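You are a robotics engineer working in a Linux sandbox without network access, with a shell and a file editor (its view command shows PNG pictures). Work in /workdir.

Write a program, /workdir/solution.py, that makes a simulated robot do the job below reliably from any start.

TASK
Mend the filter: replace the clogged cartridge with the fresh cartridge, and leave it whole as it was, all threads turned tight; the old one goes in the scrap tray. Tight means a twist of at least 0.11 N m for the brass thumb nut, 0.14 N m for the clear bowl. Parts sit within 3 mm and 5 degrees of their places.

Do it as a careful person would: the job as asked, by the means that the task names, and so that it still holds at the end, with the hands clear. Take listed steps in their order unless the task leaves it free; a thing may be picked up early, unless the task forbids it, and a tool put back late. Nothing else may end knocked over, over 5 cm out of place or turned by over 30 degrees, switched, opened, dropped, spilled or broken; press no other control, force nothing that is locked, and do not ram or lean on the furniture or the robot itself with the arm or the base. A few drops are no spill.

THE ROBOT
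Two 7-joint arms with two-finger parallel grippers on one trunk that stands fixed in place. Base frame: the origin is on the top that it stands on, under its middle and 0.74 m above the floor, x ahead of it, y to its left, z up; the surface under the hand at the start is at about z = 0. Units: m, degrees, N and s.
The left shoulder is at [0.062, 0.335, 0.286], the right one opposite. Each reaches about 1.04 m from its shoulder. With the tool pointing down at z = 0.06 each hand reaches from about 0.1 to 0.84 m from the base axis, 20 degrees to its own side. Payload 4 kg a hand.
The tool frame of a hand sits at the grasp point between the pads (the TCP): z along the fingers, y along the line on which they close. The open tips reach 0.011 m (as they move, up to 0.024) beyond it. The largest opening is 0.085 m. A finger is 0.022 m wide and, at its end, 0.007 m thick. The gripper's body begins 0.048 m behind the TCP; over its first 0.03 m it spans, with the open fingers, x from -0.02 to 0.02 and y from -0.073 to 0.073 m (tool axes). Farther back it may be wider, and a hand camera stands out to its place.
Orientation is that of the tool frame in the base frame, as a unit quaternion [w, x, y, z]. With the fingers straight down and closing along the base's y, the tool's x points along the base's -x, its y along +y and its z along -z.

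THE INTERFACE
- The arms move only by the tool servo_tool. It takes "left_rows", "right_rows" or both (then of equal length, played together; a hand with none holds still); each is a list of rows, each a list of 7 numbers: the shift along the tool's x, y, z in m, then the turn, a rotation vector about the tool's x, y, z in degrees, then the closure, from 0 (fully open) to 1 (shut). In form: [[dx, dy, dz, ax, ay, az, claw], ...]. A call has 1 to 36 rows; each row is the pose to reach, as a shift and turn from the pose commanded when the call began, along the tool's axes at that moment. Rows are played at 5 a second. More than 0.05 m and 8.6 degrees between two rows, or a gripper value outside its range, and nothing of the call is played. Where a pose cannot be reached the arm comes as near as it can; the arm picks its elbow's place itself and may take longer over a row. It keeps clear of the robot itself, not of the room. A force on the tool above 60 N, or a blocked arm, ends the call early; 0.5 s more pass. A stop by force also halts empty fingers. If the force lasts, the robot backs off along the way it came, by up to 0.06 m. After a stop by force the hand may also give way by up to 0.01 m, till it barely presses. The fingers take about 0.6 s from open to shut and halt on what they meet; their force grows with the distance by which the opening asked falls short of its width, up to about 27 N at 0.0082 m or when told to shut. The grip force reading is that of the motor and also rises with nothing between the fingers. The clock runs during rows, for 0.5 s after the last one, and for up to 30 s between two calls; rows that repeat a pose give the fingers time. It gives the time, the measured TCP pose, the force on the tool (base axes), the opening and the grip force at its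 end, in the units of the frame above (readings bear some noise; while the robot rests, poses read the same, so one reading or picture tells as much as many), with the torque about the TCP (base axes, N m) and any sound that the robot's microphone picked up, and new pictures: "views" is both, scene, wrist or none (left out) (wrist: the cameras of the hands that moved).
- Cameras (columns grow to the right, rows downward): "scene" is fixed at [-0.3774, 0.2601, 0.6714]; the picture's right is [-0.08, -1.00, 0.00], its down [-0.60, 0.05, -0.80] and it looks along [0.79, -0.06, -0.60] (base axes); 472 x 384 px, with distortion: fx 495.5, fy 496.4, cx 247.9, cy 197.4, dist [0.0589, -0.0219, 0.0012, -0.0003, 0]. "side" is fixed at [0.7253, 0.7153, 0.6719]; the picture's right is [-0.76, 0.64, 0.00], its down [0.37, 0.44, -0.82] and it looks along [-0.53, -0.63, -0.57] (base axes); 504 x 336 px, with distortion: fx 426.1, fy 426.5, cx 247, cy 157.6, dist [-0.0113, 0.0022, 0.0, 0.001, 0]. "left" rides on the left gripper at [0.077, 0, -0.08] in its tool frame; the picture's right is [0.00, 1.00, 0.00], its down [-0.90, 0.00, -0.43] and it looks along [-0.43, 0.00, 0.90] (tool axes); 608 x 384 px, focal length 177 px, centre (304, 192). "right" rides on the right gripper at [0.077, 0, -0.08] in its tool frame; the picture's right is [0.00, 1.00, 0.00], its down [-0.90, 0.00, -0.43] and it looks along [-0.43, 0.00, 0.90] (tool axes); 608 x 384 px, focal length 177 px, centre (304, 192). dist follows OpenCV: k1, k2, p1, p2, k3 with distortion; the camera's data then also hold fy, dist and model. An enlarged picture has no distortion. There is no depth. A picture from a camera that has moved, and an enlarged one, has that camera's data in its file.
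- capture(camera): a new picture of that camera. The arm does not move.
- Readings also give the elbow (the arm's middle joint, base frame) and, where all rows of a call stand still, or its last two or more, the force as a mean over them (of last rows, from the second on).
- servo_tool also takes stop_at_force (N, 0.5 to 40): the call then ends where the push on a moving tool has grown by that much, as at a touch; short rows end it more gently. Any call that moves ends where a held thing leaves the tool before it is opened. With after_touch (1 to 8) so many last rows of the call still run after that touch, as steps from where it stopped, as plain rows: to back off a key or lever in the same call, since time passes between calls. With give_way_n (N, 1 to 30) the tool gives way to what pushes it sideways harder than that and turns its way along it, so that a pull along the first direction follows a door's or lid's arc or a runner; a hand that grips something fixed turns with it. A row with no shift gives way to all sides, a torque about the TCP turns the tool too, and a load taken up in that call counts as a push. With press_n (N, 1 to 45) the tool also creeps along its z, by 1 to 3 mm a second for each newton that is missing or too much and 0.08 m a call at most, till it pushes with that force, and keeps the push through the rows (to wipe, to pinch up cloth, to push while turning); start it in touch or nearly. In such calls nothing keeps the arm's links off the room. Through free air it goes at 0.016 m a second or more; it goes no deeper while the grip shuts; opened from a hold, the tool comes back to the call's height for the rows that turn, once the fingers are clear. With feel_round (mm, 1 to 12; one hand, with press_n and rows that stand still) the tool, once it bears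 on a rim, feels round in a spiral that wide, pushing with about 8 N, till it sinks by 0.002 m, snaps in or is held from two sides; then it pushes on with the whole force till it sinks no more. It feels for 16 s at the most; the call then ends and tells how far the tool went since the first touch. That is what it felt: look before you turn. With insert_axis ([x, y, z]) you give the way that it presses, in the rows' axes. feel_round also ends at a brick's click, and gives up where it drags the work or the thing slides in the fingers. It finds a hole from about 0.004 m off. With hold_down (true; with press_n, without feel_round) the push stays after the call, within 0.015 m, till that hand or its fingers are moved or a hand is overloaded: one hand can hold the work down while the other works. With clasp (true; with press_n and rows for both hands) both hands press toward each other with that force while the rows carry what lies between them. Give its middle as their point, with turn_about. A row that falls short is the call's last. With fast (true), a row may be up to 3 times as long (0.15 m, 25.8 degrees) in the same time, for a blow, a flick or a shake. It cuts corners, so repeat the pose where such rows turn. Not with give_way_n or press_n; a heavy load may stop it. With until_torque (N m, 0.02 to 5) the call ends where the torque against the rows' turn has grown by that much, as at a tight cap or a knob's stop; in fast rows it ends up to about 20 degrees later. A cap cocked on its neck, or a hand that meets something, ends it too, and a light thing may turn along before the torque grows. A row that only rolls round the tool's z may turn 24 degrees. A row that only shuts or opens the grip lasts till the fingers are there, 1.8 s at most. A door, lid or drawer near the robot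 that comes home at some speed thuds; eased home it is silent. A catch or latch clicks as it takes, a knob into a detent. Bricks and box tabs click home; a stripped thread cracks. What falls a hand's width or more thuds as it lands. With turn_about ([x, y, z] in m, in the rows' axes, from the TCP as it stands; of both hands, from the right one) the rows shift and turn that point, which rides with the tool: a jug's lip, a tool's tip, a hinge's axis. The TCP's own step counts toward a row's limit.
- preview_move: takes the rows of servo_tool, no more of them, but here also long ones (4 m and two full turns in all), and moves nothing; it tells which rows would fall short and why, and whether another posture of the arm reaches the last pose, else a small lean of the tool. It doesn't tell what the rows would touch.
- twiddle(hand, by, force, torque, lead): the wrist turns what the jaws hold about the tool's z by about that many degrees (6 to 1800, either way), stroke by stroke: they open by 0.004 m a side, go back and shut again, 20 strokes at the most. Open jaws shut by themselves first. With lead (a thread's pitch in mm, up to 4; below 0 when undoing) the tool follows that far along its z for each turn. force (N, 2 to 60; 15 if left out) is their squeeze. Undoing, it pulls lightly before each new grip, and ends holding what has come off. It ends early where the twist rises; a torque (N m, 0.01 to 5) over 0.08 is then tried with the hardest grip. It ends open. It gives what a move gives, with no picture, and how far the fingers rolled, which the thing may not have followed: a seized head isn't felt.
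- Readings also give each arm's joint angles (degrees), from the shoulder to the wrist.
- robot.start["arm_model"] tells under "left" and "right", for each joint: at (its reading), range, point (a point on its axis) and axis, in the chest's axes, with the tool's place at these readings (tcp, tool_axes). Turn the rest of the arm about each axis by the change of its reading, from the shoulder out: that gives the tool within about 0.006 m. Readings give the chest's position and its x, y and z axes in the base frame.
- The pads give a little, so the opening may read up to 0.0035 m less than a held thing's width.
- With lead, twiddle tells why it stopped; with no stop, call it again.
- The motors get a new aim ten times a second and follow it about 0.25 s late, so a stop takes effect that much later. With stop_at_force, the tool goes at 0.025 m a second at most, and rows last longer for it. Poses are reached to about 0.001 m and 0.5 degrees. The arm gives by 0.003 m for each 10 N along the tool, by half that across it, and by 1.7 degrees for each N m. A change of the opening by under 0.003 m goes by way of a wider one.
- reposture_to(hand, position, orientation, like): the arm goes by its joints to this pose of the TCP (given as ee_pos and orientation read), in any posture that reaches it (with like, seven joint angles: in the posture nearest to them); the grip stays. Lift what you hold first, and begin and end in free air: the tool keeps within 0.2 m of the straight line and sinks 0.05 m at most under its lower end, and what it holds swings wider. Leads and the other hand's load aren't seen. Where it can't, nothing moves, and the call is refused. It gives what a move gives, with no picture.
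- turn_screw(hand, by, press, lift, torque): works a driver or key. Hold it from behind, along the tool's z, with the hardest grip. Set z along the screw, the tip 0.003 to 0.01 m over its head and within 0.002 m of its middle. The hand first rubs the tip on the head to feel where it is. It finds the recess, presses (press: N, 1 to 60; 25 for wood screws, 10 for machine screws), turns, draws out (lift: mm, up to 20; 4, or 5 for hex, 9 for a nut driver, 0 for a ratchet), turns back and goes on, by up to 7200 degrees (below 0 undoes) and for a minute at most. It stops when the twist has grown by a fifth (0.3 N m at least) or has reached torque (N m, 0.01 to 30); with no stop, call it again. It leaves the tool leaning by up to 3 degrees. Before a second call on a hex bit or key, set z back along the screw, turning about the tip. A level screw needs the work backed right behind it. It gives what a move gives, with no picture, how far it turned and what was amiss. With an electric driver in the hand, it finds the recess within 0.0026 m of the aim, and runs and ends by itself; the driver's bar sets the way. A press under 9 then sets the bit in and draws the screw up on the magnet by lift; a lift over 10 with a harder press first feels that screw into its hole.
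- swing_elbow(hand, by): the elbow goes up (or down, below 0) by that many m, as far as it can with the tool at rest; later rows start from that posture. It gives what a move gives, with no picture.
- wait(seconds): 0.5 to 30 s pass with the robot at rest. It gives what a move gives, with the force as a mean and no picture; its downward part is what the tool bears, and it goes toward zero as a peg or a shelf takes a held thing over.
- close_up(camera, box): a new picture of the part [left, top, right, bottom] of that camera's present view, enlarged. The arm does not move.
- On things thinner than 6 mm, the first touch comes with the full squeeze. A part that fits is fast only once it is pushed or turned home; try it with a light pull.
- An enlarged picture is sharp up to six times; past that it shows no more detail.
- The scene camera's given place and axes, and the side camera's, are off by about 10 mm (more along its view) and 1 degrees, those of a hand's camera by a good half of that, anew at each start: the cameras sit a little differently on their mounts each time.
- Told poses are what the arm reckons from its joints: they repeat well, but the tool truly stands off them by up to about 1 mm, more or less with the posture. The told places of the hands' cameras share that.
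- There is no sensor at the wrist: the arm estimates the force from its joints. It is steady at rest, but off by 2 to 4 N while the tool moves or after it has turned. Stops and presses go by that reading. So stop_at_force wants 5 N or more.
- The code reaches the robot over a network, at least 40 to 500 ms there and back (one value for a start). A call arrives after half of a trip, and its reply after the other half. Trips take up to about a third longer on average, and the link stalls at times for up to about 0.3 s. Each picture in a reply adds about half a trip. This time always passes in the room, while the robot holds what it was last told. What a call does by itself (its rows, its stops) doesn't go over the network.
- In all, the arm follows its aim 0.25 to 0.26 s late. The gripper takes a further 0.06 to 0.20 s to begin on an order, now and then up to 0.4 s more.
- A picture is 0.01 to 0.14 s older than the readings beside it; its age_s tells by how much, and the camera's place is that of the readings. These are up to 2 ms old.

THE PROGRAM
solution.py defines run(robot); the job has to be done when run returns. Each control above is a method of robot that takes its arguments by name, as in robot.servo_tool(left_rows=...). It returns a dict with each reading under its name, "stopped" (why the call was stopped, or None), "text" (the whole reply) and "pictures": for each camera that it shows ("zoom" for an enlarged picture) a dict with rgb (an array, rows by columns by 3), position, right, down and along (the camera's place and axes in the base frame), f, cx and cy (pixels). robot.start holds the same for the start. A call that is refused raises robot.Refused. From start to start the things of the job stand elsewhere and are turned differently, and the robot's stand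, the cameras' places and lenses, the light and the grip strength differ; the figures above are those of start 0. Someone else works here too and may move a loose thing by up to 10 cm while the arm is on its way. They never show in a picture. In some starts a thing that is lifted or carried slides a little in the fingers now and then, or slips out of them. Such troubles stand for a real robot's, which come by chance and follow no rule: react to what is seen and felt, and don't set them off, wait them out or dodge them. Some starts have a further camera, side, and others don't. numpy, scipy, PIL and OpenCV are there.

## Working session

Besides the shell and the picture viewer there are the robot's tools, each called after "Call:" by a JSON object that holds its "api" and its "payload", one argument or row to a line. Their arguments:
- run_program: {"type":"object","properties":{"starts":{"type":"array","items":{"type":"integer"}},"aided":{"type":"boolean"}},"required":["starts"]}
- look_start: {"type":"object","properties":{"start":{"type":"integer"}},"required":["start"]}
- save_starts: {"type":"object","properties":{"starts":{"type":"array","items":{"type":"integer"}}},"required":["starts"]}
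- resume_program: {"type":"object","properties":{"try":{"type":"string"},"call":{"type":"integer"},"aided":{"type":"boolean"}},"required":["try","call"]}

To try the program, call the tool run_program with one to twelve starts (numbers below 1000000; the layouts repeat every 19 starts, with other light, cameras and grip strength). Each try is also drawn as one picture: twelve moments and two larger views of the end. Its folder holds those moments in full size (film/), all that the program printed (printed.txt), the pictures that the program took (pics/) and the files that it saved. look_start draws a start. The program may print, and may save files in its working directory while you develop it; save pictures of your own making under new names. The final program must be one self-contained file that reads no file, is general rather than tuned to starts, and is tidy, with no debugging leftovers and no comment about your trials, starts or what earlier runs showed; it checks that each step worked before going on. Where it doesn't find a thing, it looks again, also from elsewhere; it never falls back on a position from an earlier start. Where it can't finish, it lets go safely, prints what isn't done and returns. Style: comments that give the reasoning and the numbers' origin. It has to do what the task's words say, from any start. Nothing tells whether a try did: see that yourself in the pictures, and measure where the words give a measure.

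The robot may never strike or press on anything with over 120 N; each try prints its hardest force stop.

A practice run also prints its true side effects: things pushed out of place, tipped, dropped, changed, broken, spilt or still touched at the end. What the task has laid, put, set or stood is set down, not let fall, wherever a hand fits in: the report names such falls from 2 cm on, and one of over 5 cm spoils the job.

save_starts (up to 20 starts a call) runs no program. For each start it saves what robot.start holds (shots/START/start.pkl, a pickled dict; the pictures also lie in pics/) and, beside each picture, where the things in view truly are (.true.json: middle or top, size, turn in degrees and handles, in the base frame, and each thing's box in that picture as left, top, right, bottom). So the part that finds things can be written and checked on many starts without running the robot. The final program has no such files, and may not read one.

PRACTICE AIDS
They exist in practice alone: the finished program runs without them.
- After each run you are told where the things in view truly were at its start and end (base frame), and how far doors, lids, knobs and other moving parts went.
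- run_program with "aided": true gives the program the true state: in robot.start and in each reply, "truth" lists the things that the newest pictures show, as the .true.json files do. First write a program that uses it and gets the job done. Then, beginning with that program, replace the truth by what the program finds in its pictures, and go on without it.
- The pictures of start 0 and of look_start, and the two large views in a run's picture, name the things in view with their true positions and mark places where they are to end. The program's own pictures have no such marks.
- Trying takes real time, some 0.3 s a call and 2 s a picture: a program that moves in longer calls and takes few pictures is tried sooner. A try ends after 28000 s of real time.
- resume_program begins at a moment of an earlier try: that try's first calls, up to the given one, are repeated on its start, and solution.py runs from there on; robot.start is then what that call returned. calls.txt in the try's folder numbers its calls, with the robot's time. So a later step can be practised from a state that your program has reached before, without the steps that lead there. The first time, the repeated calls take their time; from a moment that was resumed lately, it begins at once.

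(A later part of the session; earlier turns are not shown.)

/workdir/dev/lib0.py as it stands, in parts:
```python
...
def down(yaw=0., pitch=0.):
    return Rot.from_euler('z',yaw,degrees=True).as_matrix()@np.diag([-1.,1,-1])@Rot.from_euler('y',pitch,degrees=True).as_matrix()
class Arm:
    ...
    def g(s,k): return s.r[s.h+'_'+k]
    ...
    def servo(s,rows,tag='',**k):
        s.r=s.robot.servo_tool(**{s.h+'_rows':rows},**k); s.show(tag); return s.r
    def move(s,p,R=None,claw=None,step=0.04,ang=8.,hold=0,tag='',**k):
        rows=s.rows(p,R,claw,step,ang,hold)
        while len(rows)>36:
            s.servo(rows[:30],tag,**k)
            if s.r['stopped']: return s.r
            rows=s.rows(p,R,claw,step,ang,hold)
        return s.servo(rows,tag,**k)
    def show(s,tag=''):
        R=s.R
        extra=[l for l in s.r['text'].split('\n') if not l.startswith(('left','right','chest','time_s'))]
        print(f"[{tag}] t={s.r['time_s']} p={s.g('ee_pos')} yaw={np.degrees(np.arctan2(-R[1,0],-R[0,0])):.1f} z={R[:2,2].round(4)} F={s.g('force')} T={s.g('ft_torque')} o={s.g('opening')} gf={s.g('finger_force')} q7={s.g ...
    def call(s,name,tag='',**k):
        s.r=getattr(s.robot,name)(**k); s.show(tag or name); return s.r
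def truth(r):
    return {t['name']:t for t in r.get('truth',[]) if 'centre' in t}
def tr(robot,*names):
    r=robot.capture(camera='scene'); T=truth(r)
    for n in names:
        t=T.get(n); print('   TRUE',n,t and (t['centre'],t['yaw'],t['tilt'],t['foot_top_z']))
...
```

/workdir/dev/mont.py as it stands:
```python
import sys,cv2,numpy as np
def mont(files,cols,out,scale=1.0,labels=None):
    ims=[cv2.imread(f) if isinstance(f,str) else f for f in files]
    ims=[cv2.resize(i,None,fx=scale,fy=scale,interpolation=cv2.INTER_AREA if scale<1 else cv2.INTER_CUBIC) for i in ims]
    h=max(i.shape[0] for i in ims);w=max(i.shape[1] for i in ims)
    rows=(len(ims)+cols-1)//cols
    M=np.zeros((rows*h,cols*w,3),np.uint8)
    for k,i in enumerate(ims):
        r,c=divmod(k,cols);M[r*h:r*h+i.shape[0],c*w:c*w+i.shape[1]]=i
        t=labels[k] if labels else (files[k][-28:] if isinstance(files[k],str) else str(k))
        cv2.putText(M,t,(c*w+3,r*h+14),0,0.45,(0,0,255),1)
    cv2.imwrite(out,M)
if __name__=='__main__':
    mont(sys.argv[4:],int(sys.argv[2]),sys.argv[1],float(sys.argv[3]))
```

View /workdir/runs/007_start0/film.png

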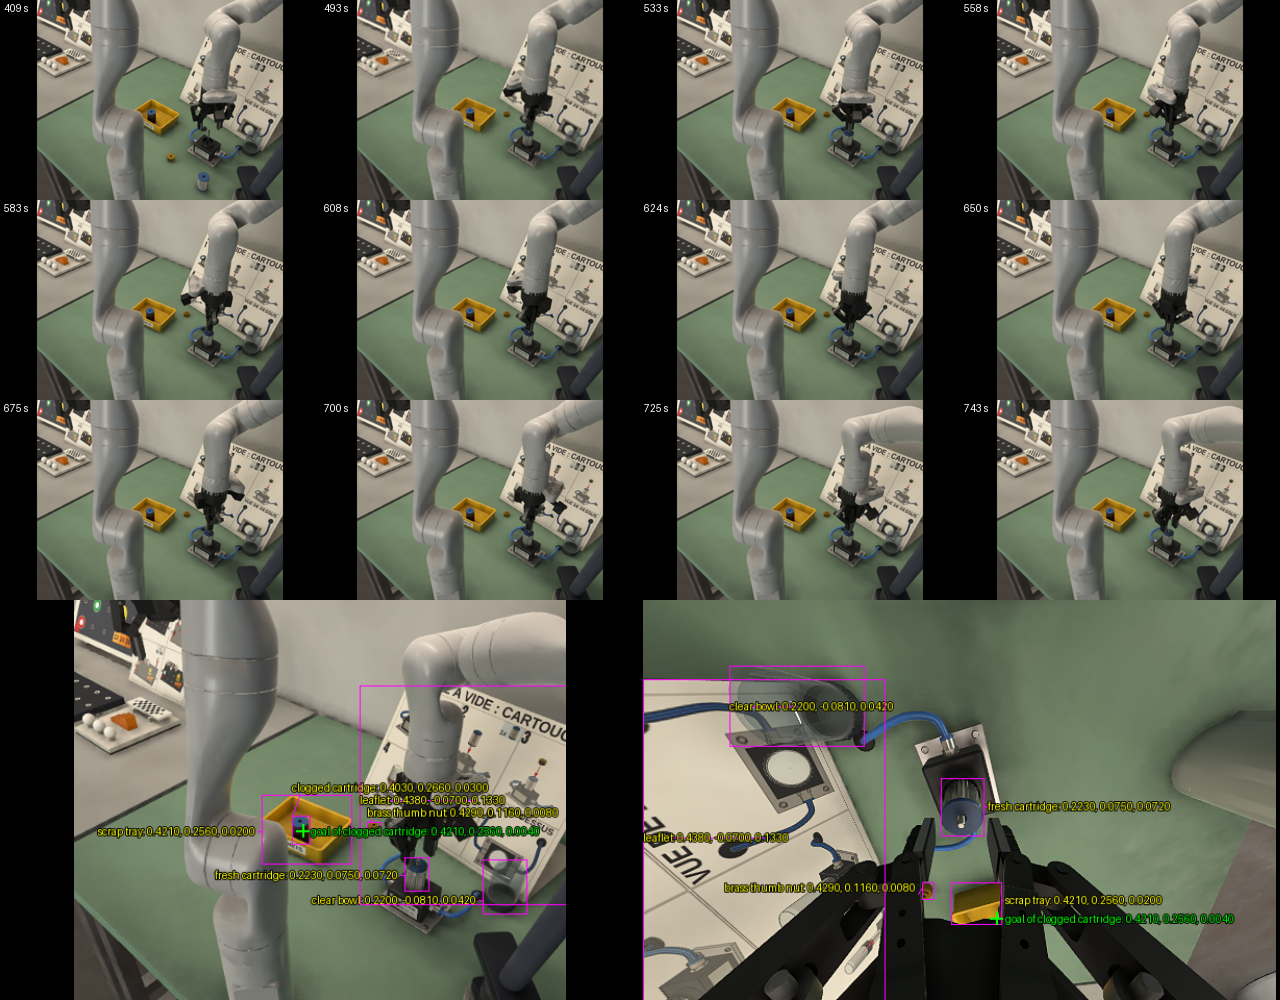

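```bash
cd /workdir && paste runs/006_start0/calls.txt runs/007_start0/calls.txt | awk 'NR<=112 && (NR%6==0 || NR>84)'
```

```text
6 29.6 s capture	6 29.6 s capture
12 87.1 s capture	12 87.1 s capture
18 94.3 s servo_tool	18 94.3 s servo_tool
24 102.6 s servo_tool	24 102.6 s servo_tool
30 107.1 s close_up	30 107.1 s close_up
36 189.0 s capture	36 189.0 s capture
42 309.5 s capture	42 309.5 s capture
48 376.0 s close_up	48 376.0 s close_up
54 386.4 s capture	54 386.4 s capture
60 393.9 s close_up	60 393.9 s close_up
66 404.3 s servo_tool	66 404.3 s servo_tool
72 411.7 s wait	72 411.7 s wait
78 422.8 s servo_tool	78 422.8 s servo_tool
84 432.2 s servo_tool	84 432.2 s servo_tool
85 433.7 s servo_tool	85 433.7 s servo_tool
86 435.9 s servo_tool	86 435.9 s servo_tool
87 437.3 s servo_tool	87 437.3 s servo_tool
88 438.7 s servo_tool	88 438.7 s servo_tool
89 440.2 s servo_tool	89 440.2 s servo_tool
90 441.0 s servo_tool	90 441.0 s servo_tool
91 441.2 s close_up	91 441.2 s close_up
92 441.4 s capture	92 441.4 s capture
93 444.4 s servo_tool	93 444.3 s servo_tool
94 444.6 s capture	94 444.4 s capture
95 467.3 s twiddle	95 467.6 s twiddle
96 467.4 s capture	96 467.8 s capture
97 499.9 s twiddle	97 470.0 s twiddle
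98 500.0 s capture	98 470.2 s capture
99 532.5 s twiddle	99 472.4 s twiddle
100 532.7 s capture	100 472.5 s capture
101 565.1 s twiddle	101 474.8 s twiddle
102 565.3 s capture	102 474.9 s capture
103 598.0 s twiddle	103 477.1 s twiddle
104 598.1 s capture	104 477.3 s capture
105 630.3 s twiddle	105 479.5 s twiddle
106 630.5 s capture	106 479.7 s capture
107 668.2 s twiddle	107 481.9 s twiddle
108 668.4 s capture	108 482.0 s capture
109 668.6 s close_up	109 482.3 s close_up
	110 483.5 s wait
	111 484.6 s wait
	112 485.8 s wait
```

```bash
cd /workdir && cat > dev/last.sh <<'E'
#!/bin/bash
d=$(ls -d /workdir/runs/* | tail -${1:-1} | head -1); echo $d; cut -c1-${2:-420} $d/printed.txt | grep -v '^\[\]' | sed 's/np.float64//g; s/  */ /g; s/the force on the tool changed by as much as was asked.*/TOUCH/'; tail -1 $d/calls.txt; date
E
chmod +x dev/last.sh
cat dev/lib0.py > solution.py; cat >> solution.py <<'E'
def run(robot):
    robot.start=robot.wait(seconds=0.5)
    a=Arm(robot,'right'); a.claw=1
    N='brass thumb nut'
    a.show('start'); tr(robot,N)
    a.servo([[0,0,0.005,0,0,0,1]]*4,tag='down')
    for k in range(9):
        a.servo([[0,0,0.001,0,0,0,1]]*4,tag='down'); tr(robot,N)
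        if a.g('mean force')[2]>11: break
    robot.close_up(camera='right',box=[254,180,354,260])
    robot.close_up(camera='scene',box=[305,225,355,275])
    for k in range(4):
        a.servo([[0,0,0,0,0,10*j,1] for j in range(1,7)]+[[0,0,0,0,0,60,1]]*2,tag='turn',press_n=5); tr(robot,N)
    robot.close_up(camera='right',box=[254,180,354,260])
    for k in range(4):
        a.servo([[0,0,-0.001,0,0,0,1]]*4,tag='up'); tr(robot,N)
    print(' '*2500)
E
```

```text
(no output)
```

Call:
{"api": "resume_program", "payload": {
  "try": "006_start0",
  "call": 92,
  "aided": true
}}

```text
start 0: the program ran to its end; ended at 478 s after 40 calls; force stops 0; side effects: filter nut is still touched; picture: runs/008_start0/film.png
truly, at the start (base frame, m): fresh cartridge middle [0.086, 0.113, 0.026], turned -34.0 degrees; brass thumb nut middle [0.223, 0.074, 0.106], turned -135.0 degrees; clear bowl middle [0.223, 0.074, 0.087], turned -135.0 degrees; clogged cartridge middle [0.223, 0.074, 0.072], turned -135.0 degrees; scrap tray top [0.407, 0.244, 0.004], turned -135.0 degrees; leaflet middle [0.424, -0.057, 0.133], turned -148.0 degrees; scrap tray middle [0.407, 0.244, 0.02], turned -135.0 degrees
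truly, at the end (base frame, m): fresh cartridge middle [0.223, 0.075, 0.072], turned 10.0 degrees; brass thumb nut middle [0.223, 0.074, 0.111], turned -151.0 degrees; clear bowl middle [0.22, -0.081, 0.042], turned 180.0 degrees; clogged cartridge middle [0.395, 0.261, 0.03], turned -135.0 degrees; scrap tray top [0.407, 0.244, 0.004], turned -135.0 degrees; leaflet middle [0.438, -0.07, 0.133], turned -143.0 degrees; scrap tray middle [0.407, 0.244, 0.02], turned -135.0 degrees
```

```bash
cd /workdir && dev/last.sh
```

```text
/workdir/runs/008_start0
[start] t=442.6 p=[0.2234, 0.0743, 0.1414] yaw=-45.0 z=[ 0.0018 -0.0008] F=[-0.3, -0.3, -2.1] T=[0.1, -0.04, -0.02] o=0.0252 gf=26.3 q7=44.6 mF=[-0.17, -0.27, -1.79] 
 TRUE brass thumb nut ([0.224, 0.074, 0.124], 88.0, 1, [0.115, 0.132])
[down] t=444.3 p=[0.2237, 0.0743, 0.1365] yaw=-45.0 z=[ 0.0018 -0.0008] F=[-0.2, -1.0, -1.8] T=[0.16, -0.05, -0.12] o=0.0252 gf=27.5 q7=44.3 mF=[-0.54, -1.31, -1.98] 
[down] t=445.7 p=[0.2232, 0.0744, 0.1354] yaw=-45.0 z=[ 0.0018 -0.0008] F=[-0.4, -0.5, -1.5] T=[0.09, -0.01, 0.05] o=0.0252 gf=26.5 q7=44.2 mF=[-0.28, -0.56, -1.22] 
 TRUE brass thumb nut ([0.224, 0.074, 0.118], 88.0, 1, [0.11, 0.126])
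[down] t=447.4 p=[0.2232, 0.0742, 0.1345] yaw=-45.0 z=[0. 0.] F=[-2.2, 0.0, -0.4] T=[0.17, -0.19, -0.15] o=0.0252 gf=26.9 q7=44.2 mF=[-2.05, -0.09, -0.11] 
 TRUE brass thumb nut ([0.224, 0.074, 0.117], 88.0, 1, [0.109, 0.125])
[down] t=449.1 p=[0.2229, 0.0743, 0.1342] yaw=-45.0 z=[-0.0008 -0.0018] F=[-2.7, -0.3, 1.3] T=[0.09, -0.2, -0.09] o=0.0252 gf=26.9 q7=44.2 mF=[-2.7, -0.45, 1.26] 
 TRUE brass thumb nut ([0.224, 0.074, 0.116], 88.0, 1, [0.108, 0.125])
[down] t=450.7 p=[0.2228, 0.0743, 0.134] yaw=-44.9 z=[-0.0008 -0.0018] F=[-3.7, -0.8, 1.6] T=[0.12, -0.09, -0.06] o=0.0252 gf=26.6 q7=44.2 mF=[-3.04, -0.48, 1.27] 
 TRUE brass thumb nut ([0.224, 0.074, 0.116], 88.0, 1, [0.108, 0.125])
[down] t=452.4 p=[0.2225, 0.0743, 0.1317] yaw=-45.0 z=[-0.0008 -0.0018] F=[-2.4, -0.4, -0.6] T=[0.11, 0.12, 0.0] o=0.0252 gf=26.9 q7=44.1 mF=[-3.39, -0.66, 1.91] 
 TRUE brass thumb nut ([0.223, 0.074, 0.114], 88.0, 1, [0.105, 0.122])
[down] t=454.1 p=[0.2224, 0.0742, 0.1305] yaw=-45.0 z=[-0.0008 -0.0018] F=[-2.7, 0.7, -1.9] T=[-0.06, 0.03, 0.06] o=0.0252 gf=27.3 q7=44.0 mF=[-2.83, 0.4, -1.99] 
 TRUE brass thumb nut ([0.223, 0.074, 0.113], 88.0, 1, [0.105, 0.121])
[down] t=455.8 p=[0.222, 0.0744, 0.1293] yaw=-45.0 z=[-0.0026 -0.0011] F=[-3.5, -0.5, 0.0] T=[0.23, -0.03, 0.05] o=0.0252 gf=26.7 q7=43.9 mF=[-3.55, -0.59, 0.02] 
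 TRUE brass thumb nut ([0.223, 0.074, 0.112], 88.0, 0, [0.104, 0.12])
[down] t=457.4 p=[0.222, 0.0744, 0.1293] yaw=-45.0 z=[-0.0008 -0.0018] F=[-2.7, -1.0, 1.9] T=[0.2, 0.02, 0.02] o=0.0252 gf=26.4 q7=43.8 mF=[-3.03, -1.19, 1.9] 
 TRUE brass thumb nut ([0.223, 0.074, 0.112], 88.0, 0, [0.104, 0.12])
[down] t=459.1 p=[0.222, 0.0744, 0.1293] yaw=-45.0 z=[-0.0008 -0.0018] F=[-2.7, -1.5, 4.1] T=[0.15, 0.01, 0.01] o=0.0252 gf=26.8 q7=43.8 mF=[-2.85, -1.5, 4.14] 
 TRUE brass thumb nut ([0.223, 0.074, 0.112], 88.0, 0, [0.104, 0.12])
[turn] t=462.4 p=[0.2231, 0.0747, 0.1291] yaw=-105.1 z=[-0.0035 -0.0052] F=[-1.3, 0.6, 4.5] T=[-0.07, 0.34, 0.19] o=0.0252 gf=26.9 q7=-5.2 mF=[-1.46, 0.8, 4.69] 
 TRUE brass thumb nut ([0.223, 0.074, 0.112], 28.0, 0, [0.104, 0.12])
[turn] t=465.2 p=[0.2238, 0.0737, 0.1289] yaw=-165.2 z=[ 0.0008 -0.0059] F=[0.5, 0.8, 3.4] T=[-0.23, 0.53, 0.31] o=0.0252 gf=26.9 q7=-55.0 mF=[0.32, 0.99, 3.88] 
 TRUE brass thumb nut ([0.223, 0.074, 0.112], -31.0, 0, [0.104, 0.12])
[turn] t=468.0 p=[0.2232, 0.0727, 0.1288] yaw=134.6 z=[-0.0012 -0.0081] F=[0.5, -4.2, 6.2] T=[0.2, 0.5, 0.23] o=0.0252 gf=27.0 q7=-105.3 mF=[0.5, -3.49, 5.48] 
 TRUE brass thumb nut ([0.223, 0.074, 0.111], -92.0, 0, [0.103, 0.119])
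[turn] t=470.8 p=[0.2223, 0.0723, 0.1281] yaw=74.8 z=[-0.0023 -0.0068] F=[-1.5, -3.3, 2.9] T=[-0.1, 0.51, 0.09] o=0.0252 gf=26.6 q7=-154.9 mF=[-2.03, -3.41, 3.79] 
 TRUE brass thumb nut ([0.223, 0.074, 0.111], -151.0, 0, [0.103, 0.119])
[up] t=472.7 p=[0.2223, 0.0723, 0.1281] yaw=74.8 z=[-0.0023 -0.0068] F=[-1.7, -3.0, 2.9] T=[-0.11, 0.49, 0.12] o=0.0252 gf=27.2 q7=-154.9 mF=[-1.68, -2.92, 2.95] 
 TRUE brass thumb nut ([0.223, 0.074, 0.111], -151.0, 0, [0.103, 0.119])
[up] t=474.4 p=[0.2223, 0.0723, 0.1281] yaw=74.8 z=[-0.0023 -0.0068] F=[-1.6, -2.5, 1.1] T=[-0.04, 0.48, 0.07] o=0.0252 gf=26.7 q7=-154.8 mF=[-1.72, -2.62, 0.94] 
 TRUE brass thumb nut ([0.223, 0.074, 0.111], -151.0, 0, [0.103, 0.119])
[up] t=476.0 p=[0.2223, 0.0723, 0.1282] yaw=74.8 z=[-0.0023 -0.0068] F=[-1.4, -1.8, -0.9] T=[-0.01, 0.5, 0.05] o=0.0252 gf=27.2 q7=-154.8 mF=[-1.55, -1.95, -0.96] 
 TRUE brass thumb nut ([0.223, 0.074, 0.111], -151.0, 0, [0.103, 0.119])
[up] t=477.7 p=[0.2223, 0.0724, 0.1282] yaw=74.8 z=[-0.0023 -0.0068] F=[-1.2, -0.9, -3.7] T=[0.02, 0.45, 0.05] o=0.0252 gf=26.9 q7=-154.8 mF=[-1.26, -1.23, -3.37] 
 TRUE brass thumb nut ([0.223, 0.074, 0.111], -151.0, 0, [0.103, 0.119])
 
132 477.9 s capture
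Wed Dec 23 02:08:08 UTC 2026
```

```bash
cd /workdir && cat dev/lib0.py > solution.py; cat >> solution.py <<'E'
def run(robot):
    robot.start=robot.wait(seconds=0.5)
    a=Arm(robot,'right'); a.claw=1
    N='brass thumb nut'
    c=[0.223,0.074]
    a.servo([[0,0,0.002,0,0,0,1]]+[[0,0,0.002,0,0,0,.55]])
    a.claw=.55
    a.move([*c,0.127],down(75),tag='centre')
    # 7 strokes of 240
    for k in range(7):
        rows=[[0,0,0,0,0,-24*j,.55] for j in range(1,11)]+[[0,0,0,0,0,-240,.55]]*2+[[0,0,0,0,0,-240,1]]
        rows+=[[0,0,24*j/360e3,0,0,-240+24*j,1] for j in range(1,11)]
        rows+=[rows[-1]]*2+[rows[-1][:6]+[.55]]
        a.servo(rows,tag='stroke'); tr(robot,N)
    a.servo([[0,0,0,0,0,-24*j,.55] for j in range(1,11)])
    for tq in (0.05,0.09,0.11,0.13,0.16,0.2,0.25,0.3,0.4,0.5,0.7):
        a.call('twiddle',hand='right',by=360,lead=1.0,force=25,torque=tq,tag=f'tw{tq}'); tr(robot,N)
    print(' '*2500)
E
```

```text
(no output)
```

Call:
{"api": "resume_program", "payload": {
  "try": "008_start0",
  "call": 132,
  "aided": true
}}

```text
start 0: the program ran to its end; ended at 820 s after 40 calls; force stops 0; side effects: none; picture: runs/009_start0/film.png
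truly, at the start (base frame, m): fresh cartridge middle [0.086, 0.113, 0.026], turned -34.0 degrees; brass thumb nut middle [0.223, 0.074, 0.106], turned -135.0 degrees; clear bowl middle [0.223, 0.074, 0.087], turned -135.0 degrees; clogged cartridge middle [0.223, 0.074, 0.072], turned -135.0 degrees; scrap tray top [0.407, 0.244, 0.004], turned -135.0 degrees; leaflet middle [0.424, -0.057, 0.133], turned -148.0 degrees; scrap tray middle [0.407, 0.244, 0.02], turned -135.0 degrees
truly, at the end (base frame, m): fresh cartridge middle [0.224, 0.075, 0.072], turned -15.0 degrees; brass thumb nut middle [0.223, 0.074, 0.106], turned 21.0 degrees; clear bowl middle [0.22, -0.081, 0.042], turned 180.0 degrees; clogged cartridge middle [0.395, 0.261, 0.03], turned -135.0 degrees; scrap tray top [0.407, 0.244, 0.004], turned -135.0 degrees; leaflet middle [0.438, -0.07, 0.133], turned -143.0 degrees; scrap tray middle [0.407, 0.244, 0.02], turned -135.0 degrees
```

```bash
cd /workdir && dev/last.sh
```

```text
/workdir/runs/009_start0
[centre] t=481.2 p=[0.2231, 0.0741, 0.1282] yaw=74.8 z=[0.006 0.0021] F=[1.0, 0.1, -1.6] T=[-0.01, 0.32, 0.07] o=0.038 gf=0.1 q7=-155.0 mF=None 
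[stroke] t=490.6 p=[0.2227, 0.0743, 0.1269] yaw=75.0 z=[ 0.0056 -0.0007] F=[1.8, 0.1, -0.1] T=[0.04, 0.35, 0.07] o=0.038 gf=0.1 q7=-129.0 mF=[1.62, -1.47, -0.76] 
 TRUE brass thumb nut ([0.223, 0.074, 0.111], -31.0, 0, [0.103, 0.119])
[stroke] t=499.5 p=[0.2229, 0.0749, 0.1265] yaw=75.0 z=[0.006 0.0021] F=[2.9, 0.8, -1.9] T=[-0.04, 0.43, 0.12] o=0.038 gf=0.1 q7=-129.0 mF=[1.26, -3.11, -1.72] 
 TRUE brass thumb nut ([0.223, 0.074, 0.11], 89.0, 0, [0.102, 0.118])
[stroke] t=508.3 p=[0.2236, 0.074, 0.1256] yaw=75.0 z=[0.0048 0.0037] F=[0.7, 2.1, -1.1] T=[-0.2, 0.17, 0.1] o=0.038 gf=0.0 q7=-128.7 mF=[0.62, -1.39, -1.12] 
 TRUE brass thumb nut ([0.223, 0.074, 0.109], -151.0, 0, [0.101, 0.117])
[stroke] t=517.8 p=[0.2228, 0.0742, 0.1248] yaw=75.0 z=[0.0032 0.0024] F=[2.3, 1.0, -1.6] T=[0.02, 0.41, 0.07] o=0.038 gf=0.0 q7=-128.8 mF=[0.55, -1.5, -1.99] 
 TRUE brass thumb nut ([0.223, 0.074, 0.109], -31.0, 0, [0.101, 0.117])
[stroke] t=526.7 p=[0.2229, 0.0744, 0.1245] yaw=74.9 z=[0.0032 0.0024] F=[-0.1, 0.9, -1.3] T=[-0.15, 0.1, 0.0] o=0.038 gf=0.0 q7=-129.1 mF=[0.56, -1.69, -1.95] 
 TRUE brass thumb nut ([0.223, 0.074, 0.108], 89.0, 0, [0.1, 0.116])
[stroke] t=535.6 p=[0.2227, 0.0744, 0.1239] yaw=75.0 z=[0.0044 0.0009] F=[1.9, 0.8, -1.8] T=[0.0, 0.34, 0.08] o=0.038 gf=0.1 q7=-128.1 mF=[1.84, -2.15, -2.5] 
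 TRUE brass thumb nut ([0.223, 0.074, 0.107], -151.0, 0, [0.099, 0.115])
[stroke] t=544.5 p=[0.2232, 0.0741, 0.1229] yaw=75.0 z=[0.0035 0.0052] F=[1.3, -0.3, -0.7] T=[0.14, 0.24, 0.12] o=0.038 gf=0.0 q7=-127.8 mF=[0.51, -2.74, -1.51] 
 TRUE brass thumb nut ([0.223, 0.074, 0.107], -31.0, 0, [0.099, 0.115])
[tw0.05] t=569.3 p=[0.2226, 0.0734, 0.1224] yaw=131.6 z=[0.0025 0.0055] F=[1.9, 0.0, 0.7] T=[0.15, 0.51, 0.28] o=0.038 gf=0.0 q7=-127.5 mF=[1.92, 0.13, 0.48] fingers rolled: 238.0 | strokes: 3 | stopped: the twist at the wrist rose to the torque asked for
 TRUE brass thumb nut ([0.223, 0.074, 0.106], 86.0, 0, [0.098, 0.114])
[tw0.09] t=581.7 p=[0.2226, 0.0734, 0.1223] yaw=127.7 z=[0.0018 0.0036] F=[1.2, 0.4, 0.9] T=[0.02, 0.42, 0.29] o=0.038 gf=0.0 q7=-130.3 mF=[1.54, 0.75, 0.65] fingers rolled: 2.0 | strokes: 2 | stopped: the twist at the wrist rose to the torque asked for
 TRUE brass thumb nut ([0.223, 0.074, 0.106], 81.0, 0, [0.098, 0.114])
[tw0.11] t=593.6 p=[0.2225, 0.0735, 0.1223] yaw=126.7 z=[0.0018 0.0036] F=[1.4, 1.4, -0.5] T=[0.05, 0.39, 0.15] o=0.038 gf=0.1 q7=-130.8 mF=[1.54, 1.2, -0.32] fingers rolled: 2.0 | strokes: 2 | stopped: the twist at the wrist rose to the torque asked for
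 TRUE brass thumb nut ([0.223, 0.074, 0.106], 80.0, 0, [0.098, 0.114])
[tw0.13] t=605.7 p=[0.2226, 0.0735, 0.1222] yaw=122.5 z=[0.001 0.0018] F=[0.8, 2.1, 0.6] T=[-0.34, 0.3, 0.2] o=0.038 gf=0.1 q7=-133.8 mF=[1.01, 2.17, 0.35] fingers rolled: 2.0 | strokes: 2 | stopped: the twist at the wrist rose to the torque asked for
 TRUE brass thumb nut ([0.223, 0.074, 0.106], 77.0, 0, [0.098, 0.114])
[tw0.16] t=617.6 p=[0.2225, 0.0735, 0.122] yaw=118.2 z=[0.001 0.0017] F=[1.7, 1.4, -0.7] T=[-0.11, 0.44, 0.19] o=0.038 gf=0.1 q7=-137.0 mF=[1.69, 1.52, -0.88] fingers rolled: 2.0 | strokes: 2 | stopped: the twist at the wrist rose to the torque asked for
 TRUE brass thumb nut ([0.223, 0.074, 0.106], 73.0, 0, [0.098, 0.114])
[tw0.2] t=629.8 p=[0.2225, 0.0736, 0.122] yaw=110.2 z=[0.0006 0.0044] F=[2.2, 1.6, 0.1] T=[-0.09, 0.47, 0.19] o=0.038 gf=0.0 q7=-143.2 mF=[2.36, 1.48, 0.0] fingers rolled: 2.0 | strokes: 2 | stopped: the twist at the wrist rose to the torque asked for
 TRUE brass thumb nut ([0.223, 0.074, 0.106], 65.0, 0, [0.098, 0.114])
[tw0.25] t=641.6 p=[0.2226, 0.0734, 0.1221] yaw=106.8 z=[0.0008 0.0044] F=[2.1, 2.1, -1.3] T=[-0.2, 0.45, 0.21] o=0.038 gf=0.1 q7=-145.5 mF=[2.48, 2.11, -0.89] fingers rolled: 2.0 | strokes: 2 | stopped: the twist at the wrist rose to the torque asked for
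 TRUE brass thumb nut ([0.223, 0.074, 0.106], 64.0, 0, [0.098, 0.114])
[tw0.3] t=695.9 p=[0.2216, 0.073, 0.122] yaw=-159.4 z=[-0.0036 -0.0027] F=[2.3, 1.0, 0.7] T=[0.0, 0.43, 0.25] o=0.038 gf=0.0 q7=-48.3 mF=[2.15, 0.84, 0.4] fingers rolled: 245.0 | strokes: 7 | stopped: the twist at the wrist rose to the torque asked for
 TRUE brass thumb nut ([0.223, 0.074, 0.106], 38.0, 0, [0.098, 0.114])
[tw0.4] t=745.2 p=[0.2224, 0.0734, 0.1218] yaw=-145.4 z=[0. 0.] F=[3.4, 0.8, -0.3] T=[0.12, 0.63, 0.19] o=0.038 gf=0.0 q7=-38.3 mF=[3.32, 1.16, 0.06] fingers rolled: 346.0 | strokes: 6 | stopped: the twist at the wrist rose to the torque asked for
 TRUE brass thumb nut ([0.223, 0.074, 0.106], 22.0, 0, [0.098, 0.114])
[tw0.5] t=789.9 p=[0.2224, 0.0734, 0.122] yaw=-144.8 z=[0. 0.] F=[3.4, 1.7, -2.6] T=[-0.07, 0.63, 0.27] o=0.038 gf=0.1 q7=-38.5 mF=[3.2, 1.19, -2.5] fingers rolled: 360.0 | strokes: 5
 TRUE brass thumb nut ([0.223, 0.074, 0.106], 21.0, 0, [0.098, 0.114])
[tw0.7] t=820.1 p=[0.2225, 0.0737, 0.1221] yaw=142.1 z=[-0.005 0.0038] F=[1.3, 0.5, -0.2] T=[0.13, 0.41, 0.24] o=0.0388 gf=0.1 q7=-98.6 mF=[1.3, 0.57, -0.09] fingers rolled: 235.0 | strokes: 4 | stopped: it turns too hard, or the strokes slip, at about 0.44 N m
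 TRUE brass thumb nut ([0.223, 0.074, 0.106], 21.0, 0, [0.098, 0.114])
 
172 820.3 s capture
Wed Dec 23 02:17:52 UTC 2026
```

```bash
cd /workdir && cat dev/lib0.py > solution.py; cat >> solution.py <<'E'
def run(robot):
    robot.start=robot.wait(seconds=0.5)
    a=Arm(robot,'right'); a.claw=0.55
    N='clear bowl'
    c=[0.223,0.074]; b=[0.219,-0.080]
    a.move([*c,0.19])
    a.move([*c,0.19],down(-120),claw=0)
    a.move([*b,0.19],down(-45),claw=0)
    a.move([*b,0.072],down(-45),step=0.02)
    a.move([*b,0.072],down(-45),claw=1,tag='grip')
    a.move([*b,0.20],down(-45))
    a.move([*c,0.20],down(0)); a.move([*c,0.195],down(0),tag='over'); tr(robot,N)
    robot.close_up(camera='right',box=[224,150,384,290])
    T=truth(robot.capture(camera='scene'))[N]; e=np.array(c)-T['centre'][:2]; print(e)
    p=a.p[:2]+e
    a.move([*p,0.14],down(0),step=0.005,stop_at_force=8,tag='lower'); tr(robot,N)
    robot.close_up(camera='right',box=[224,150,384,290])
    for k in range(12):
        a.servo([[0,0,0.002,0,0,0,1]]*4,tag='down'); tr(robot,N)
        if a.g('mean force')[2]>7: break
    robot.close_up(camera='right',box=[224,150,384,290])
    for k in range(4):
        a.servo([[0,0,0,0,0,10*j,1] for j in range(1,7)]+[[0,0,0,0,0,60,1]]*2,tag='turn',press_n=5); tr(robot,N)
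    for k in range(3):
        a.servo([[0,0,-0.002,0,0,0,1]]*4,tag='up'); tr(robot,N)
    a.servo([[0,0,0.003,0,0,0,1]]+[[0,0,0.003,0,0,0,.25]])
    a.servo([[0,0,0,0,0,-24*j,.25] for j in range(1,11)])
    for tq in (0.05,0.09,0.14,0.2,0.25,0.3,0.4,0.5,0.7,1.0,1.5):
        a.call('twiddle',hand='right',by=720 if tq<.1 else 200,lead=3.0,force=25,torque=tq,tag=f'tw{tq}'); tr(robot,N)
    print(' '*2500)
E
```

```text
(no output)
```

Call:
{"api": "resume_program", "payload": {
  "try": "009_start0",
  "call": 162,
  "aided": true
}}

```text
start 0: the program ran to its end; ended at 885 s after 70 calls; force stops 0; side effects: none; picture: runs/010_start0/film.png
truly, at the start (base frame, m): fresh cartridge middle [0.086, 0.113, 0.026], turned -34.0 degrees; brass thumb nut middle [0.223, 0.074, 0.106], turned -135.0 degrees; clear bowl middle [0.223, 0.074, 0.087], turned -135.0 degrees; clogged cartridge middle [0.223, 0.074, 0.072], turned -135.0 degrees; scrap tray top [0.407, 0.244, 0.004], turned -135.0 degrees; leaflet middle [0.424, -0.057, 0.133], turned -148.0 degrees; scrap tray middle [0.407, 0.244, 0.02], turned -135.0 degrees
truly, at the end (base frame, m): fresh cartridge middle [0.224, 0.075, 0.072], turned -15.0 degrees; brass thumb nut middle [0.223, 0.074, 0.106], turned 65.0 degrees; clear bowl middle [0.223, 0.074, 0.087], turned -135.0 degrees; clogged cartridge middle [0.395, 0.261, 0.03], turned -135.0 degrees; scrap tray top [0.407, 0.244, 0.004], turned -135.0 degrees; scrap tray middle [0.407, 0.244, 0.02], turned -135.0 degrees; leaflet middle [0.438, -0.07, 0.133], turned -143.0 degrees
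```

```bash
cd /workdir && dev/last.sh | sed 's/ F=.*T=/ T=/'
```

```text
/workdir/runs/010_start0
[grip] t=642.3 p=[0.2198, -0.08, 0.073] yaw=-45.0 z=[0.0052 0.0022] T=[0.02, -0.26, 0.04] o=0.0524 gf=26.3 q7=26.2 mF=None 
[over] t=646.6 p=[0.2234, 0.0729, 0.1955] yaw=-0.0 z=[-0.006 0. ] T=[-0.08, -0.27, -0.11] o=0.0516 gf=25.0 q7=72.8 mF=None 
 TRUE clear bowl ([0.225, 0.074, 0.16], -135.0, 3, [0.117, 0.202])
[-0.002 0. ]
[lower] t=650.2 p=[0.2213, 0.0742, 0.1402] yaw=0.5 z=[0.004 0. ] T=[0.02, -0.06, 0.06] o=0.0516 gf=24.7 q7=69.0 mF=None 
 TRUE clear bowl ([0.223, 0.074, 0.104], -135.0, 2, [0.062, 0.146])
[down] t=652.1 p=[0.2211, 0.074, 0.1381] yaw=0.5 z=[0.004 0. ] T=[0.02, 0.13, 0.04] o=0.0516 gf=24.5 q7=68.8 mF=[0.37, -0.21, -0.21] 
 TRUE clear bowl ([0.223, 0.074, 0.102], -135.0, 2, [0.06, 0.144])
[down] t=653.8 p=[0.2211, 0.0741, 0.1364] yaw=0.5 z=[0.004 0. ] T=[0.08, 0.08, -0.09] o=0.0516 gf=25.4 q7=68.7 mF=[0.42, -0.8, 0.04] 
 TRUE clear bowl ([0.223, 0.075, 0.1], -135.0, 2, [0.058, 0.143])
[down] t=655.5 p=[0.2214, 0.074, 0.1342] yaw=0.5 z=[0.004 0. ] T=[0.03, 0.08, -0.12] o=0.0516 gf=24.7 q7=68.5 mF=[0.6, -0.37, 0.45] 
 TRUE clear bowl ([0.223, 0.075, 0.098], -135.0, 2, [0.056, 0.14])
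[down] t=657.2 p=[0.2211, 0.0739, 0.1321] yaw=0.5 z=[0.004 0. ] T=[-0.13, 0.17, 0.0] o=0.0516 gf=25.1 q7=68.4 mF=[1.21, 0.29, -0.59] 
 TRUE clear bowl ([0.223, 0.075, 0.096], -135.0, 2, [0.054, 0.138])
[down] t=658.8 p=[0.2214, 0.0738, 0.13] yaw=0.5 z=[0.004 0. ] T=[-0.16, 0.08, 0.05] o=0.0516 gf=24.8 q7=68.2 mF=[1.21, 0.57, 0.7] 
 TRUE clear bowl ([0.224, 0.074, 0.094], -135.0, 2, [0.052, 0.136])
[down] t=660.5 p=[0.2205, 0.0737, 0.1286] yaw=0.5 z=[ 0.004 -0.002] T=[-0.08, -0.04, -0.03] o=0.0516 gf=25.3 q7=68.0 mF=[-1.52, -0.21, 1.96] 
 TRUE clear bowl ([0.223, 0.074, 0.093], -135.0, 0, [0.052, 0.133])
[down] t=662.2 p=[0.2205, 0.0737, 0.1286] yaw=0.6 z=[ 0.004 -0.002] T=[-0.1, -0.02, 0.03] o=0.0516 gf=25.4 q7=68.1 mF=[-1.89, -0.61, 4.28] 
 TRUE clear bowl ([0.223, 0.074, 0.093], -135.0, 0, [0.052, 0.133])
[down] t=663.9 p=[0.2205, 0.0738, 0.1286] yaw=0.6 z=[ 0.004 -0.002] T=[-0.16, 0.04, 0.0] o=0.0516 gf=25.2 q7=68.1 mF=[-2.15, -1.58, 8.92] 
 TRUE clear bowl ([0.223, 0.074, 0.093], -135.0, 0, [0.052, 0.133])
[turn] t=666.9 p=[0.2215, 0.0756, 0.1282] yaw=-59.7 z=[0.0003 0.0045] T=[-0.26, 0.31, 0.18] o=0.0516 gf=24.5 q7=18.8 mF=[0.7, 4.18, 6.0] 
 TRUE clear bowl ([0.223, 0.074, 0.092], 165.0, 0, [0.052, 0.133])
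[turn] t=669.7 p=[0.2238, 0.0754, 0.1276] yaw=-120.1 z=[0.0032 0.0065] T=[0.07, 0.74, 0.4] o=0.0516 gf=24.8 q7=-29.9 mF=[6.76, 3.21, 4.52] 
 TRUE clear bowl ([0.223, 0.074, 0.092], 105.0, 0, [0.051, 0.132])
[turn] t=672.6 p=[0.2249, 0.0732, 0.1272] yaw=-179.8 z=[0.008 0. ] T=[0.04, 0.83, 0.36] o=0.0516 gf=25.0 q7=-78.4 mF=[9.15, 2.01, 5.01] 
 TRUE clear bowl ([0.223, 0.074, 0.091], 45.0, 0, [0.051, 0.132])
[turn] t=675.4 p=[0.2237, 0.0711, 0.1268] yaw=120.0 z=[ 0.0035 -0.002 ] T=[-0.19, 0.98, 0.4] o=0.0516 gf=24.7 q7=-127.5 mF=[7.85, -0.96, 2.85] 
 TRUE clear bowl ([0.223, 0.074, 0.091], -15.0, 0, [0.05, 0.131])
[up] t=677.1 p=[0.2237, 0.0711, 0.1268] yaw=120.0 z=[ 0.0035 -0.002 ] T=[-0.12, 0.98, 0.38] o=0.0516 gf=25.1 q7=-127.5 mF=[8.36, -0.03, -1.71] 
 TRUE clear bowl ([0.223, 0.074, 0.091], -15.0, 0, [0.05, 0.131])
[up] t=678.8 p=[0.2237, 0.0711, 0.1268] yaw=120.0 z=[ 0.0045 -0.0003] T=[-0.06, 0.96, 0.31] o=0.0516 gf=25.0 q7=-127.5 mF=[8.64, 1.11, -6.01] 
 TRUE clear bowl ([0.223, 0.074, 0.091], -15.0, 0, [0.05, 0.131])
[up] t=680.4 p=[0.2237, 0.0711, 0.1268] yaw=120.0 z=[ 0.0045 -0.0003] T=[-0.1, 0.99, 0.27] o=0.0516 gf=25.1 q7=-127.6 mF=[9.29, 2.33, -10.05] 
 TRUE clear bowl ([0.223, 0.074, 0.091], -15.0, 0, [0.05, 0.131])
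[tw0.05] t=720.9 p=[0.223, 0.0732, 0.1256] yaw=140.6 z=[ 0.0024 -0.0051] T=[0.06, 0.79, 0.35] o=0.0652 gf=0.0 q7=-101.9 mF=[4.18, 2.22, 2.83] fingers rolled: 452.0 | strokes: 4 | stopped: the twist at the wrist rose to the torque asked for
 TRUE clear bowl ([0.223, 0.074, 0.087], -114.0, 0, [0.046, 0.127])
[tw0.09] t=732.8 p=[0.2229, 0.0732, 0.1258] yaw=139.8 z=[ 0.0031 -0.0033] T=[0.21, 0.82, 0.42] o=0.0652 gf=0.1 q7=-102.6 mF=[3.81, 1.27, 1.35] fingers rolled: 1.0 | strokes: 2 | stopped: the twist at the wrist rose to the torque asked for
 TRUE clear bowl ([0.223, 0.074, 0.087], -116.0, 0, [0.046, 0.127])
[tw0.14] t=744.9 p=[0.2228, 0.0733, 0.1258] yaw=134.2 z=[ 0.0048 -0.0042] T=[0.06, 0.98, 0.26] o=0.0652 gf=0.1 q7=-107.3 mF=[5.29, 2.14, 1.65] fingers rolled: 2.0 | strokes: 2 | stopped: the twist at the wrist rose to the torque asked for
 TRUE clear bowl ([0.223, 0.074, 0.087], -123.0, 0, [0.046, 0.127])
[tw0.2] t=757.1 p=[0.2229, 0.0731, 0.1259] yaw=128.2 z=[ 0.0054 -0.0026] T=[0.06, 0.96, 0.34] o=0.066 gf=0.1 q7=-112.2 mF=[4.99, 2.5, 1.22] fingers rolled: 2.0 | strokes: 2 | stopped: the twist at the wrist rose to the torque asked for
 TRUE clear bowl ([0.223, 0.074, 0.087], -128.0, 0, [0.046, 0.127])
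[tw0.25] t=769.4 p=[0.2228, 0.0731, 0.1261] yaw=119.1 z=[ 0.0024 -0.0038] T=[-0.12, 0.75, 0.29] o=0.0652 gf=0.0 q7=-119.7 mF=[4.03, 2.03, 2.39] fingers rolled: 1.0 | strokes: 2 | stopped: the twist at the wrist rose to the torque asked for
 TRUE clear bowl ([0.223, 0.074, 0.087], -135.0, 0, [0.046, 0.127])
[tw0.3] t=781.3 p=[0.2228, 0.0733, 0.1261] yaw=119.0 z=[ 0.0014 -0.0055] T=[0.11, 0.83, 0.28] o=0.0652 gf=0.1 q7=-119.7 mF=[3.4, 1.69, 2.35] fingers rolled: 0.0 | strokes: 2 | stopped: the twist at the wrist rose to the torque asked for
 TRUE clear bowl ([0.223, 0.074, 0.087], -135.0, 0, [0.046, 0.127])
[tw0.4] t=793.0 p=[0.2224, 0.0737, 0.1262] yaw=118.2 z=[-0.0003 -0.0045] T=[0.23, 0.79, 0.29] o=0.0652 gf=0.0 q7=-120.1 mF=[3.61, 1.44, 3.04] fingers rolled: 1.0 | strokes: 2 | stopped: the twist at the wrist rose to the torque asked for
 TRUE clear bowl ([0.223, 0.074, 0.087], -135.0, 0, [0.046, 0.127])
[tw0.5] t=805.4 p=[0.2224, 0.0738, 0.1262] yaw=116.2 z=[-0.0038 -0.0023] T=[-0.08, 0.83, 0.34] o=0.0656 gf=0.0 q7=-121.6 mF=[3.81, 2.12, 1.44] fingers rolled: 1.0 | strokes: 2 | stopped: the twist at the wrist rose to the torque asked for
 TRUE clear bowl ([0.223, 0.074, 0.087], -135.0, 0, [0.046, 0.127])
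[tw0.7] t=817.6 p=[0.2223, 0.074, 0.126] yaw=109.1 z=[-0.0028 -0.0005] T=[0.13, 0.79, 0.29] o=0.0656 gf=0.1 q7=-127.5 mF=[4.06, 1.53, 1.98] fingers rolled: 7.0 | strokes: 2 | stopped: the twist at the wrist rose to the torque asked for
 TRUE clear bowl ([0.223, 0.074, 0.087], -133.0, 0, [0.046, 0.127])
[tw1.0] t=840.6 p=[0.2237, 0.0697, 0.1268] yaw=90.4 z=[-0.0014 0.0071] T=[-0.15, 0.74, 0.25] o=0.0672 gf=0.0 q7=-142.1 mF=[3.45, 1.98, 1.67] fingers rolled: 200.0 | strokes: 2
 TRUE clear bowl ([0.223, 0.074, 0.087], -135.0, 0, [0.046, 0.127])
[tw1.5] t=884.7 p=[0.1912, 0.0992, 0.1444] yaw=169.3 z=[-0.0088 -0.0514] T=[0.1, 0.72, 0.19] o=0.0 gf=22.1 q7=-83.0 mF=[3.65, 2.32, 1.17] fingers rolled: 140.0 | strokes: 2 | stopped: the grip shut on nothing
 TRUE clear bowl ([0.223, 0.074, 0.087], -135.0, 0, [0.046, 0.127])
 
232 884.9 s capture
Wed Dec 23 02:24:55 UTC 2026
```

```bash
cd /workdir && cat > dev/ortho.py <<'E'
import pickle,cv2,numpy as np,sys
sys.path.insert(0,'dev')
from mont import mont
def proj(p,P):
    d=P-p['position']; z=d@p['along']; x=d@p['right']/z; y=d@p['down']/z
    if 'dist' in p:
        k=p['dist']; r=x*x+y*y; s=1+k[0]*r+k[1]*r*r; bad=r>1; x=np.where(bad,9,x*s); y=y*s
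    return np.where(z>0,p['f']*x+p['cx'],-9),p.get('fy',p['f'])*y+p['cy']
ims=[];L=[]
for s in (4,7,6,16,9,14):
    d=pickle.load(open(f'shots/{s}/start.pkl','rb'))
    print(s,d['left_joint angles'],d['right_joint angles'])
    X,Y=np.meshgrid(np.arange(0.9,-0.5,-0.004),np.arange(0.9,-0.9,-0.004),indexing='ij')
    P=np.stack([X,Y,0*X],-1)
    for c in ('scene','side','right','left'):
        p=d['pictures'][c]; u,v=proj(p,P)
        im=cv2.remap(p['rgb'][...,::-1].copy(),u.astype('f'),v.astype('f'),1)
        im[::25,::2]=(90,90,90); im[::2,::25]=(90,90,90); im[225,:]=(0,0,255); im[:,225]=(0,0,255)
        ims.append(im);L.append(f'{s} {c}')
mont(ims[:20],4,'/tmp/a.png',1,L)
E
python3 dev/ortho.py
```

```text
4 [105.8, -35.0, 72.2, 95.4, 33.4, 95.6, 146.4] [31.8, 14.5, -11.6, 85.6, 2.9, 80.1, 136.4]
7 [91.0, -26.1, 57.1, 99.6, 21.7, 94.8, 144.8] [45.6, 20.8, 0.3, 85.3, -0.1, 73.9, 134.6]
6 [4.1, 8.6, 37.3, 98.3, -5.4, 74.8, -145.6] [47.7, 23.8, -0.7, 80.7, 0.3, 75.4, 131.6]
16 [116.6, -44.3, 72.0, 99.5, 41.9, 95.4, 133.8] [32.9, 15.9, -11.4, 88.1, 3.4, 76.2, 135.3]
9 [27.7, 26.6, -15.9, 59.5, 7.1, 94.7, 138.6] [107.2, -44.3, 67.9, 104.0, 40.5, 94.7, 137.2]
14 [-5.5, 25.6, 38.4, 76.4, -15.6, 83.4, -137.1] [54.6, 27.2, 5.0, 56.7, -2.3, 96.1, 129.5]
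```

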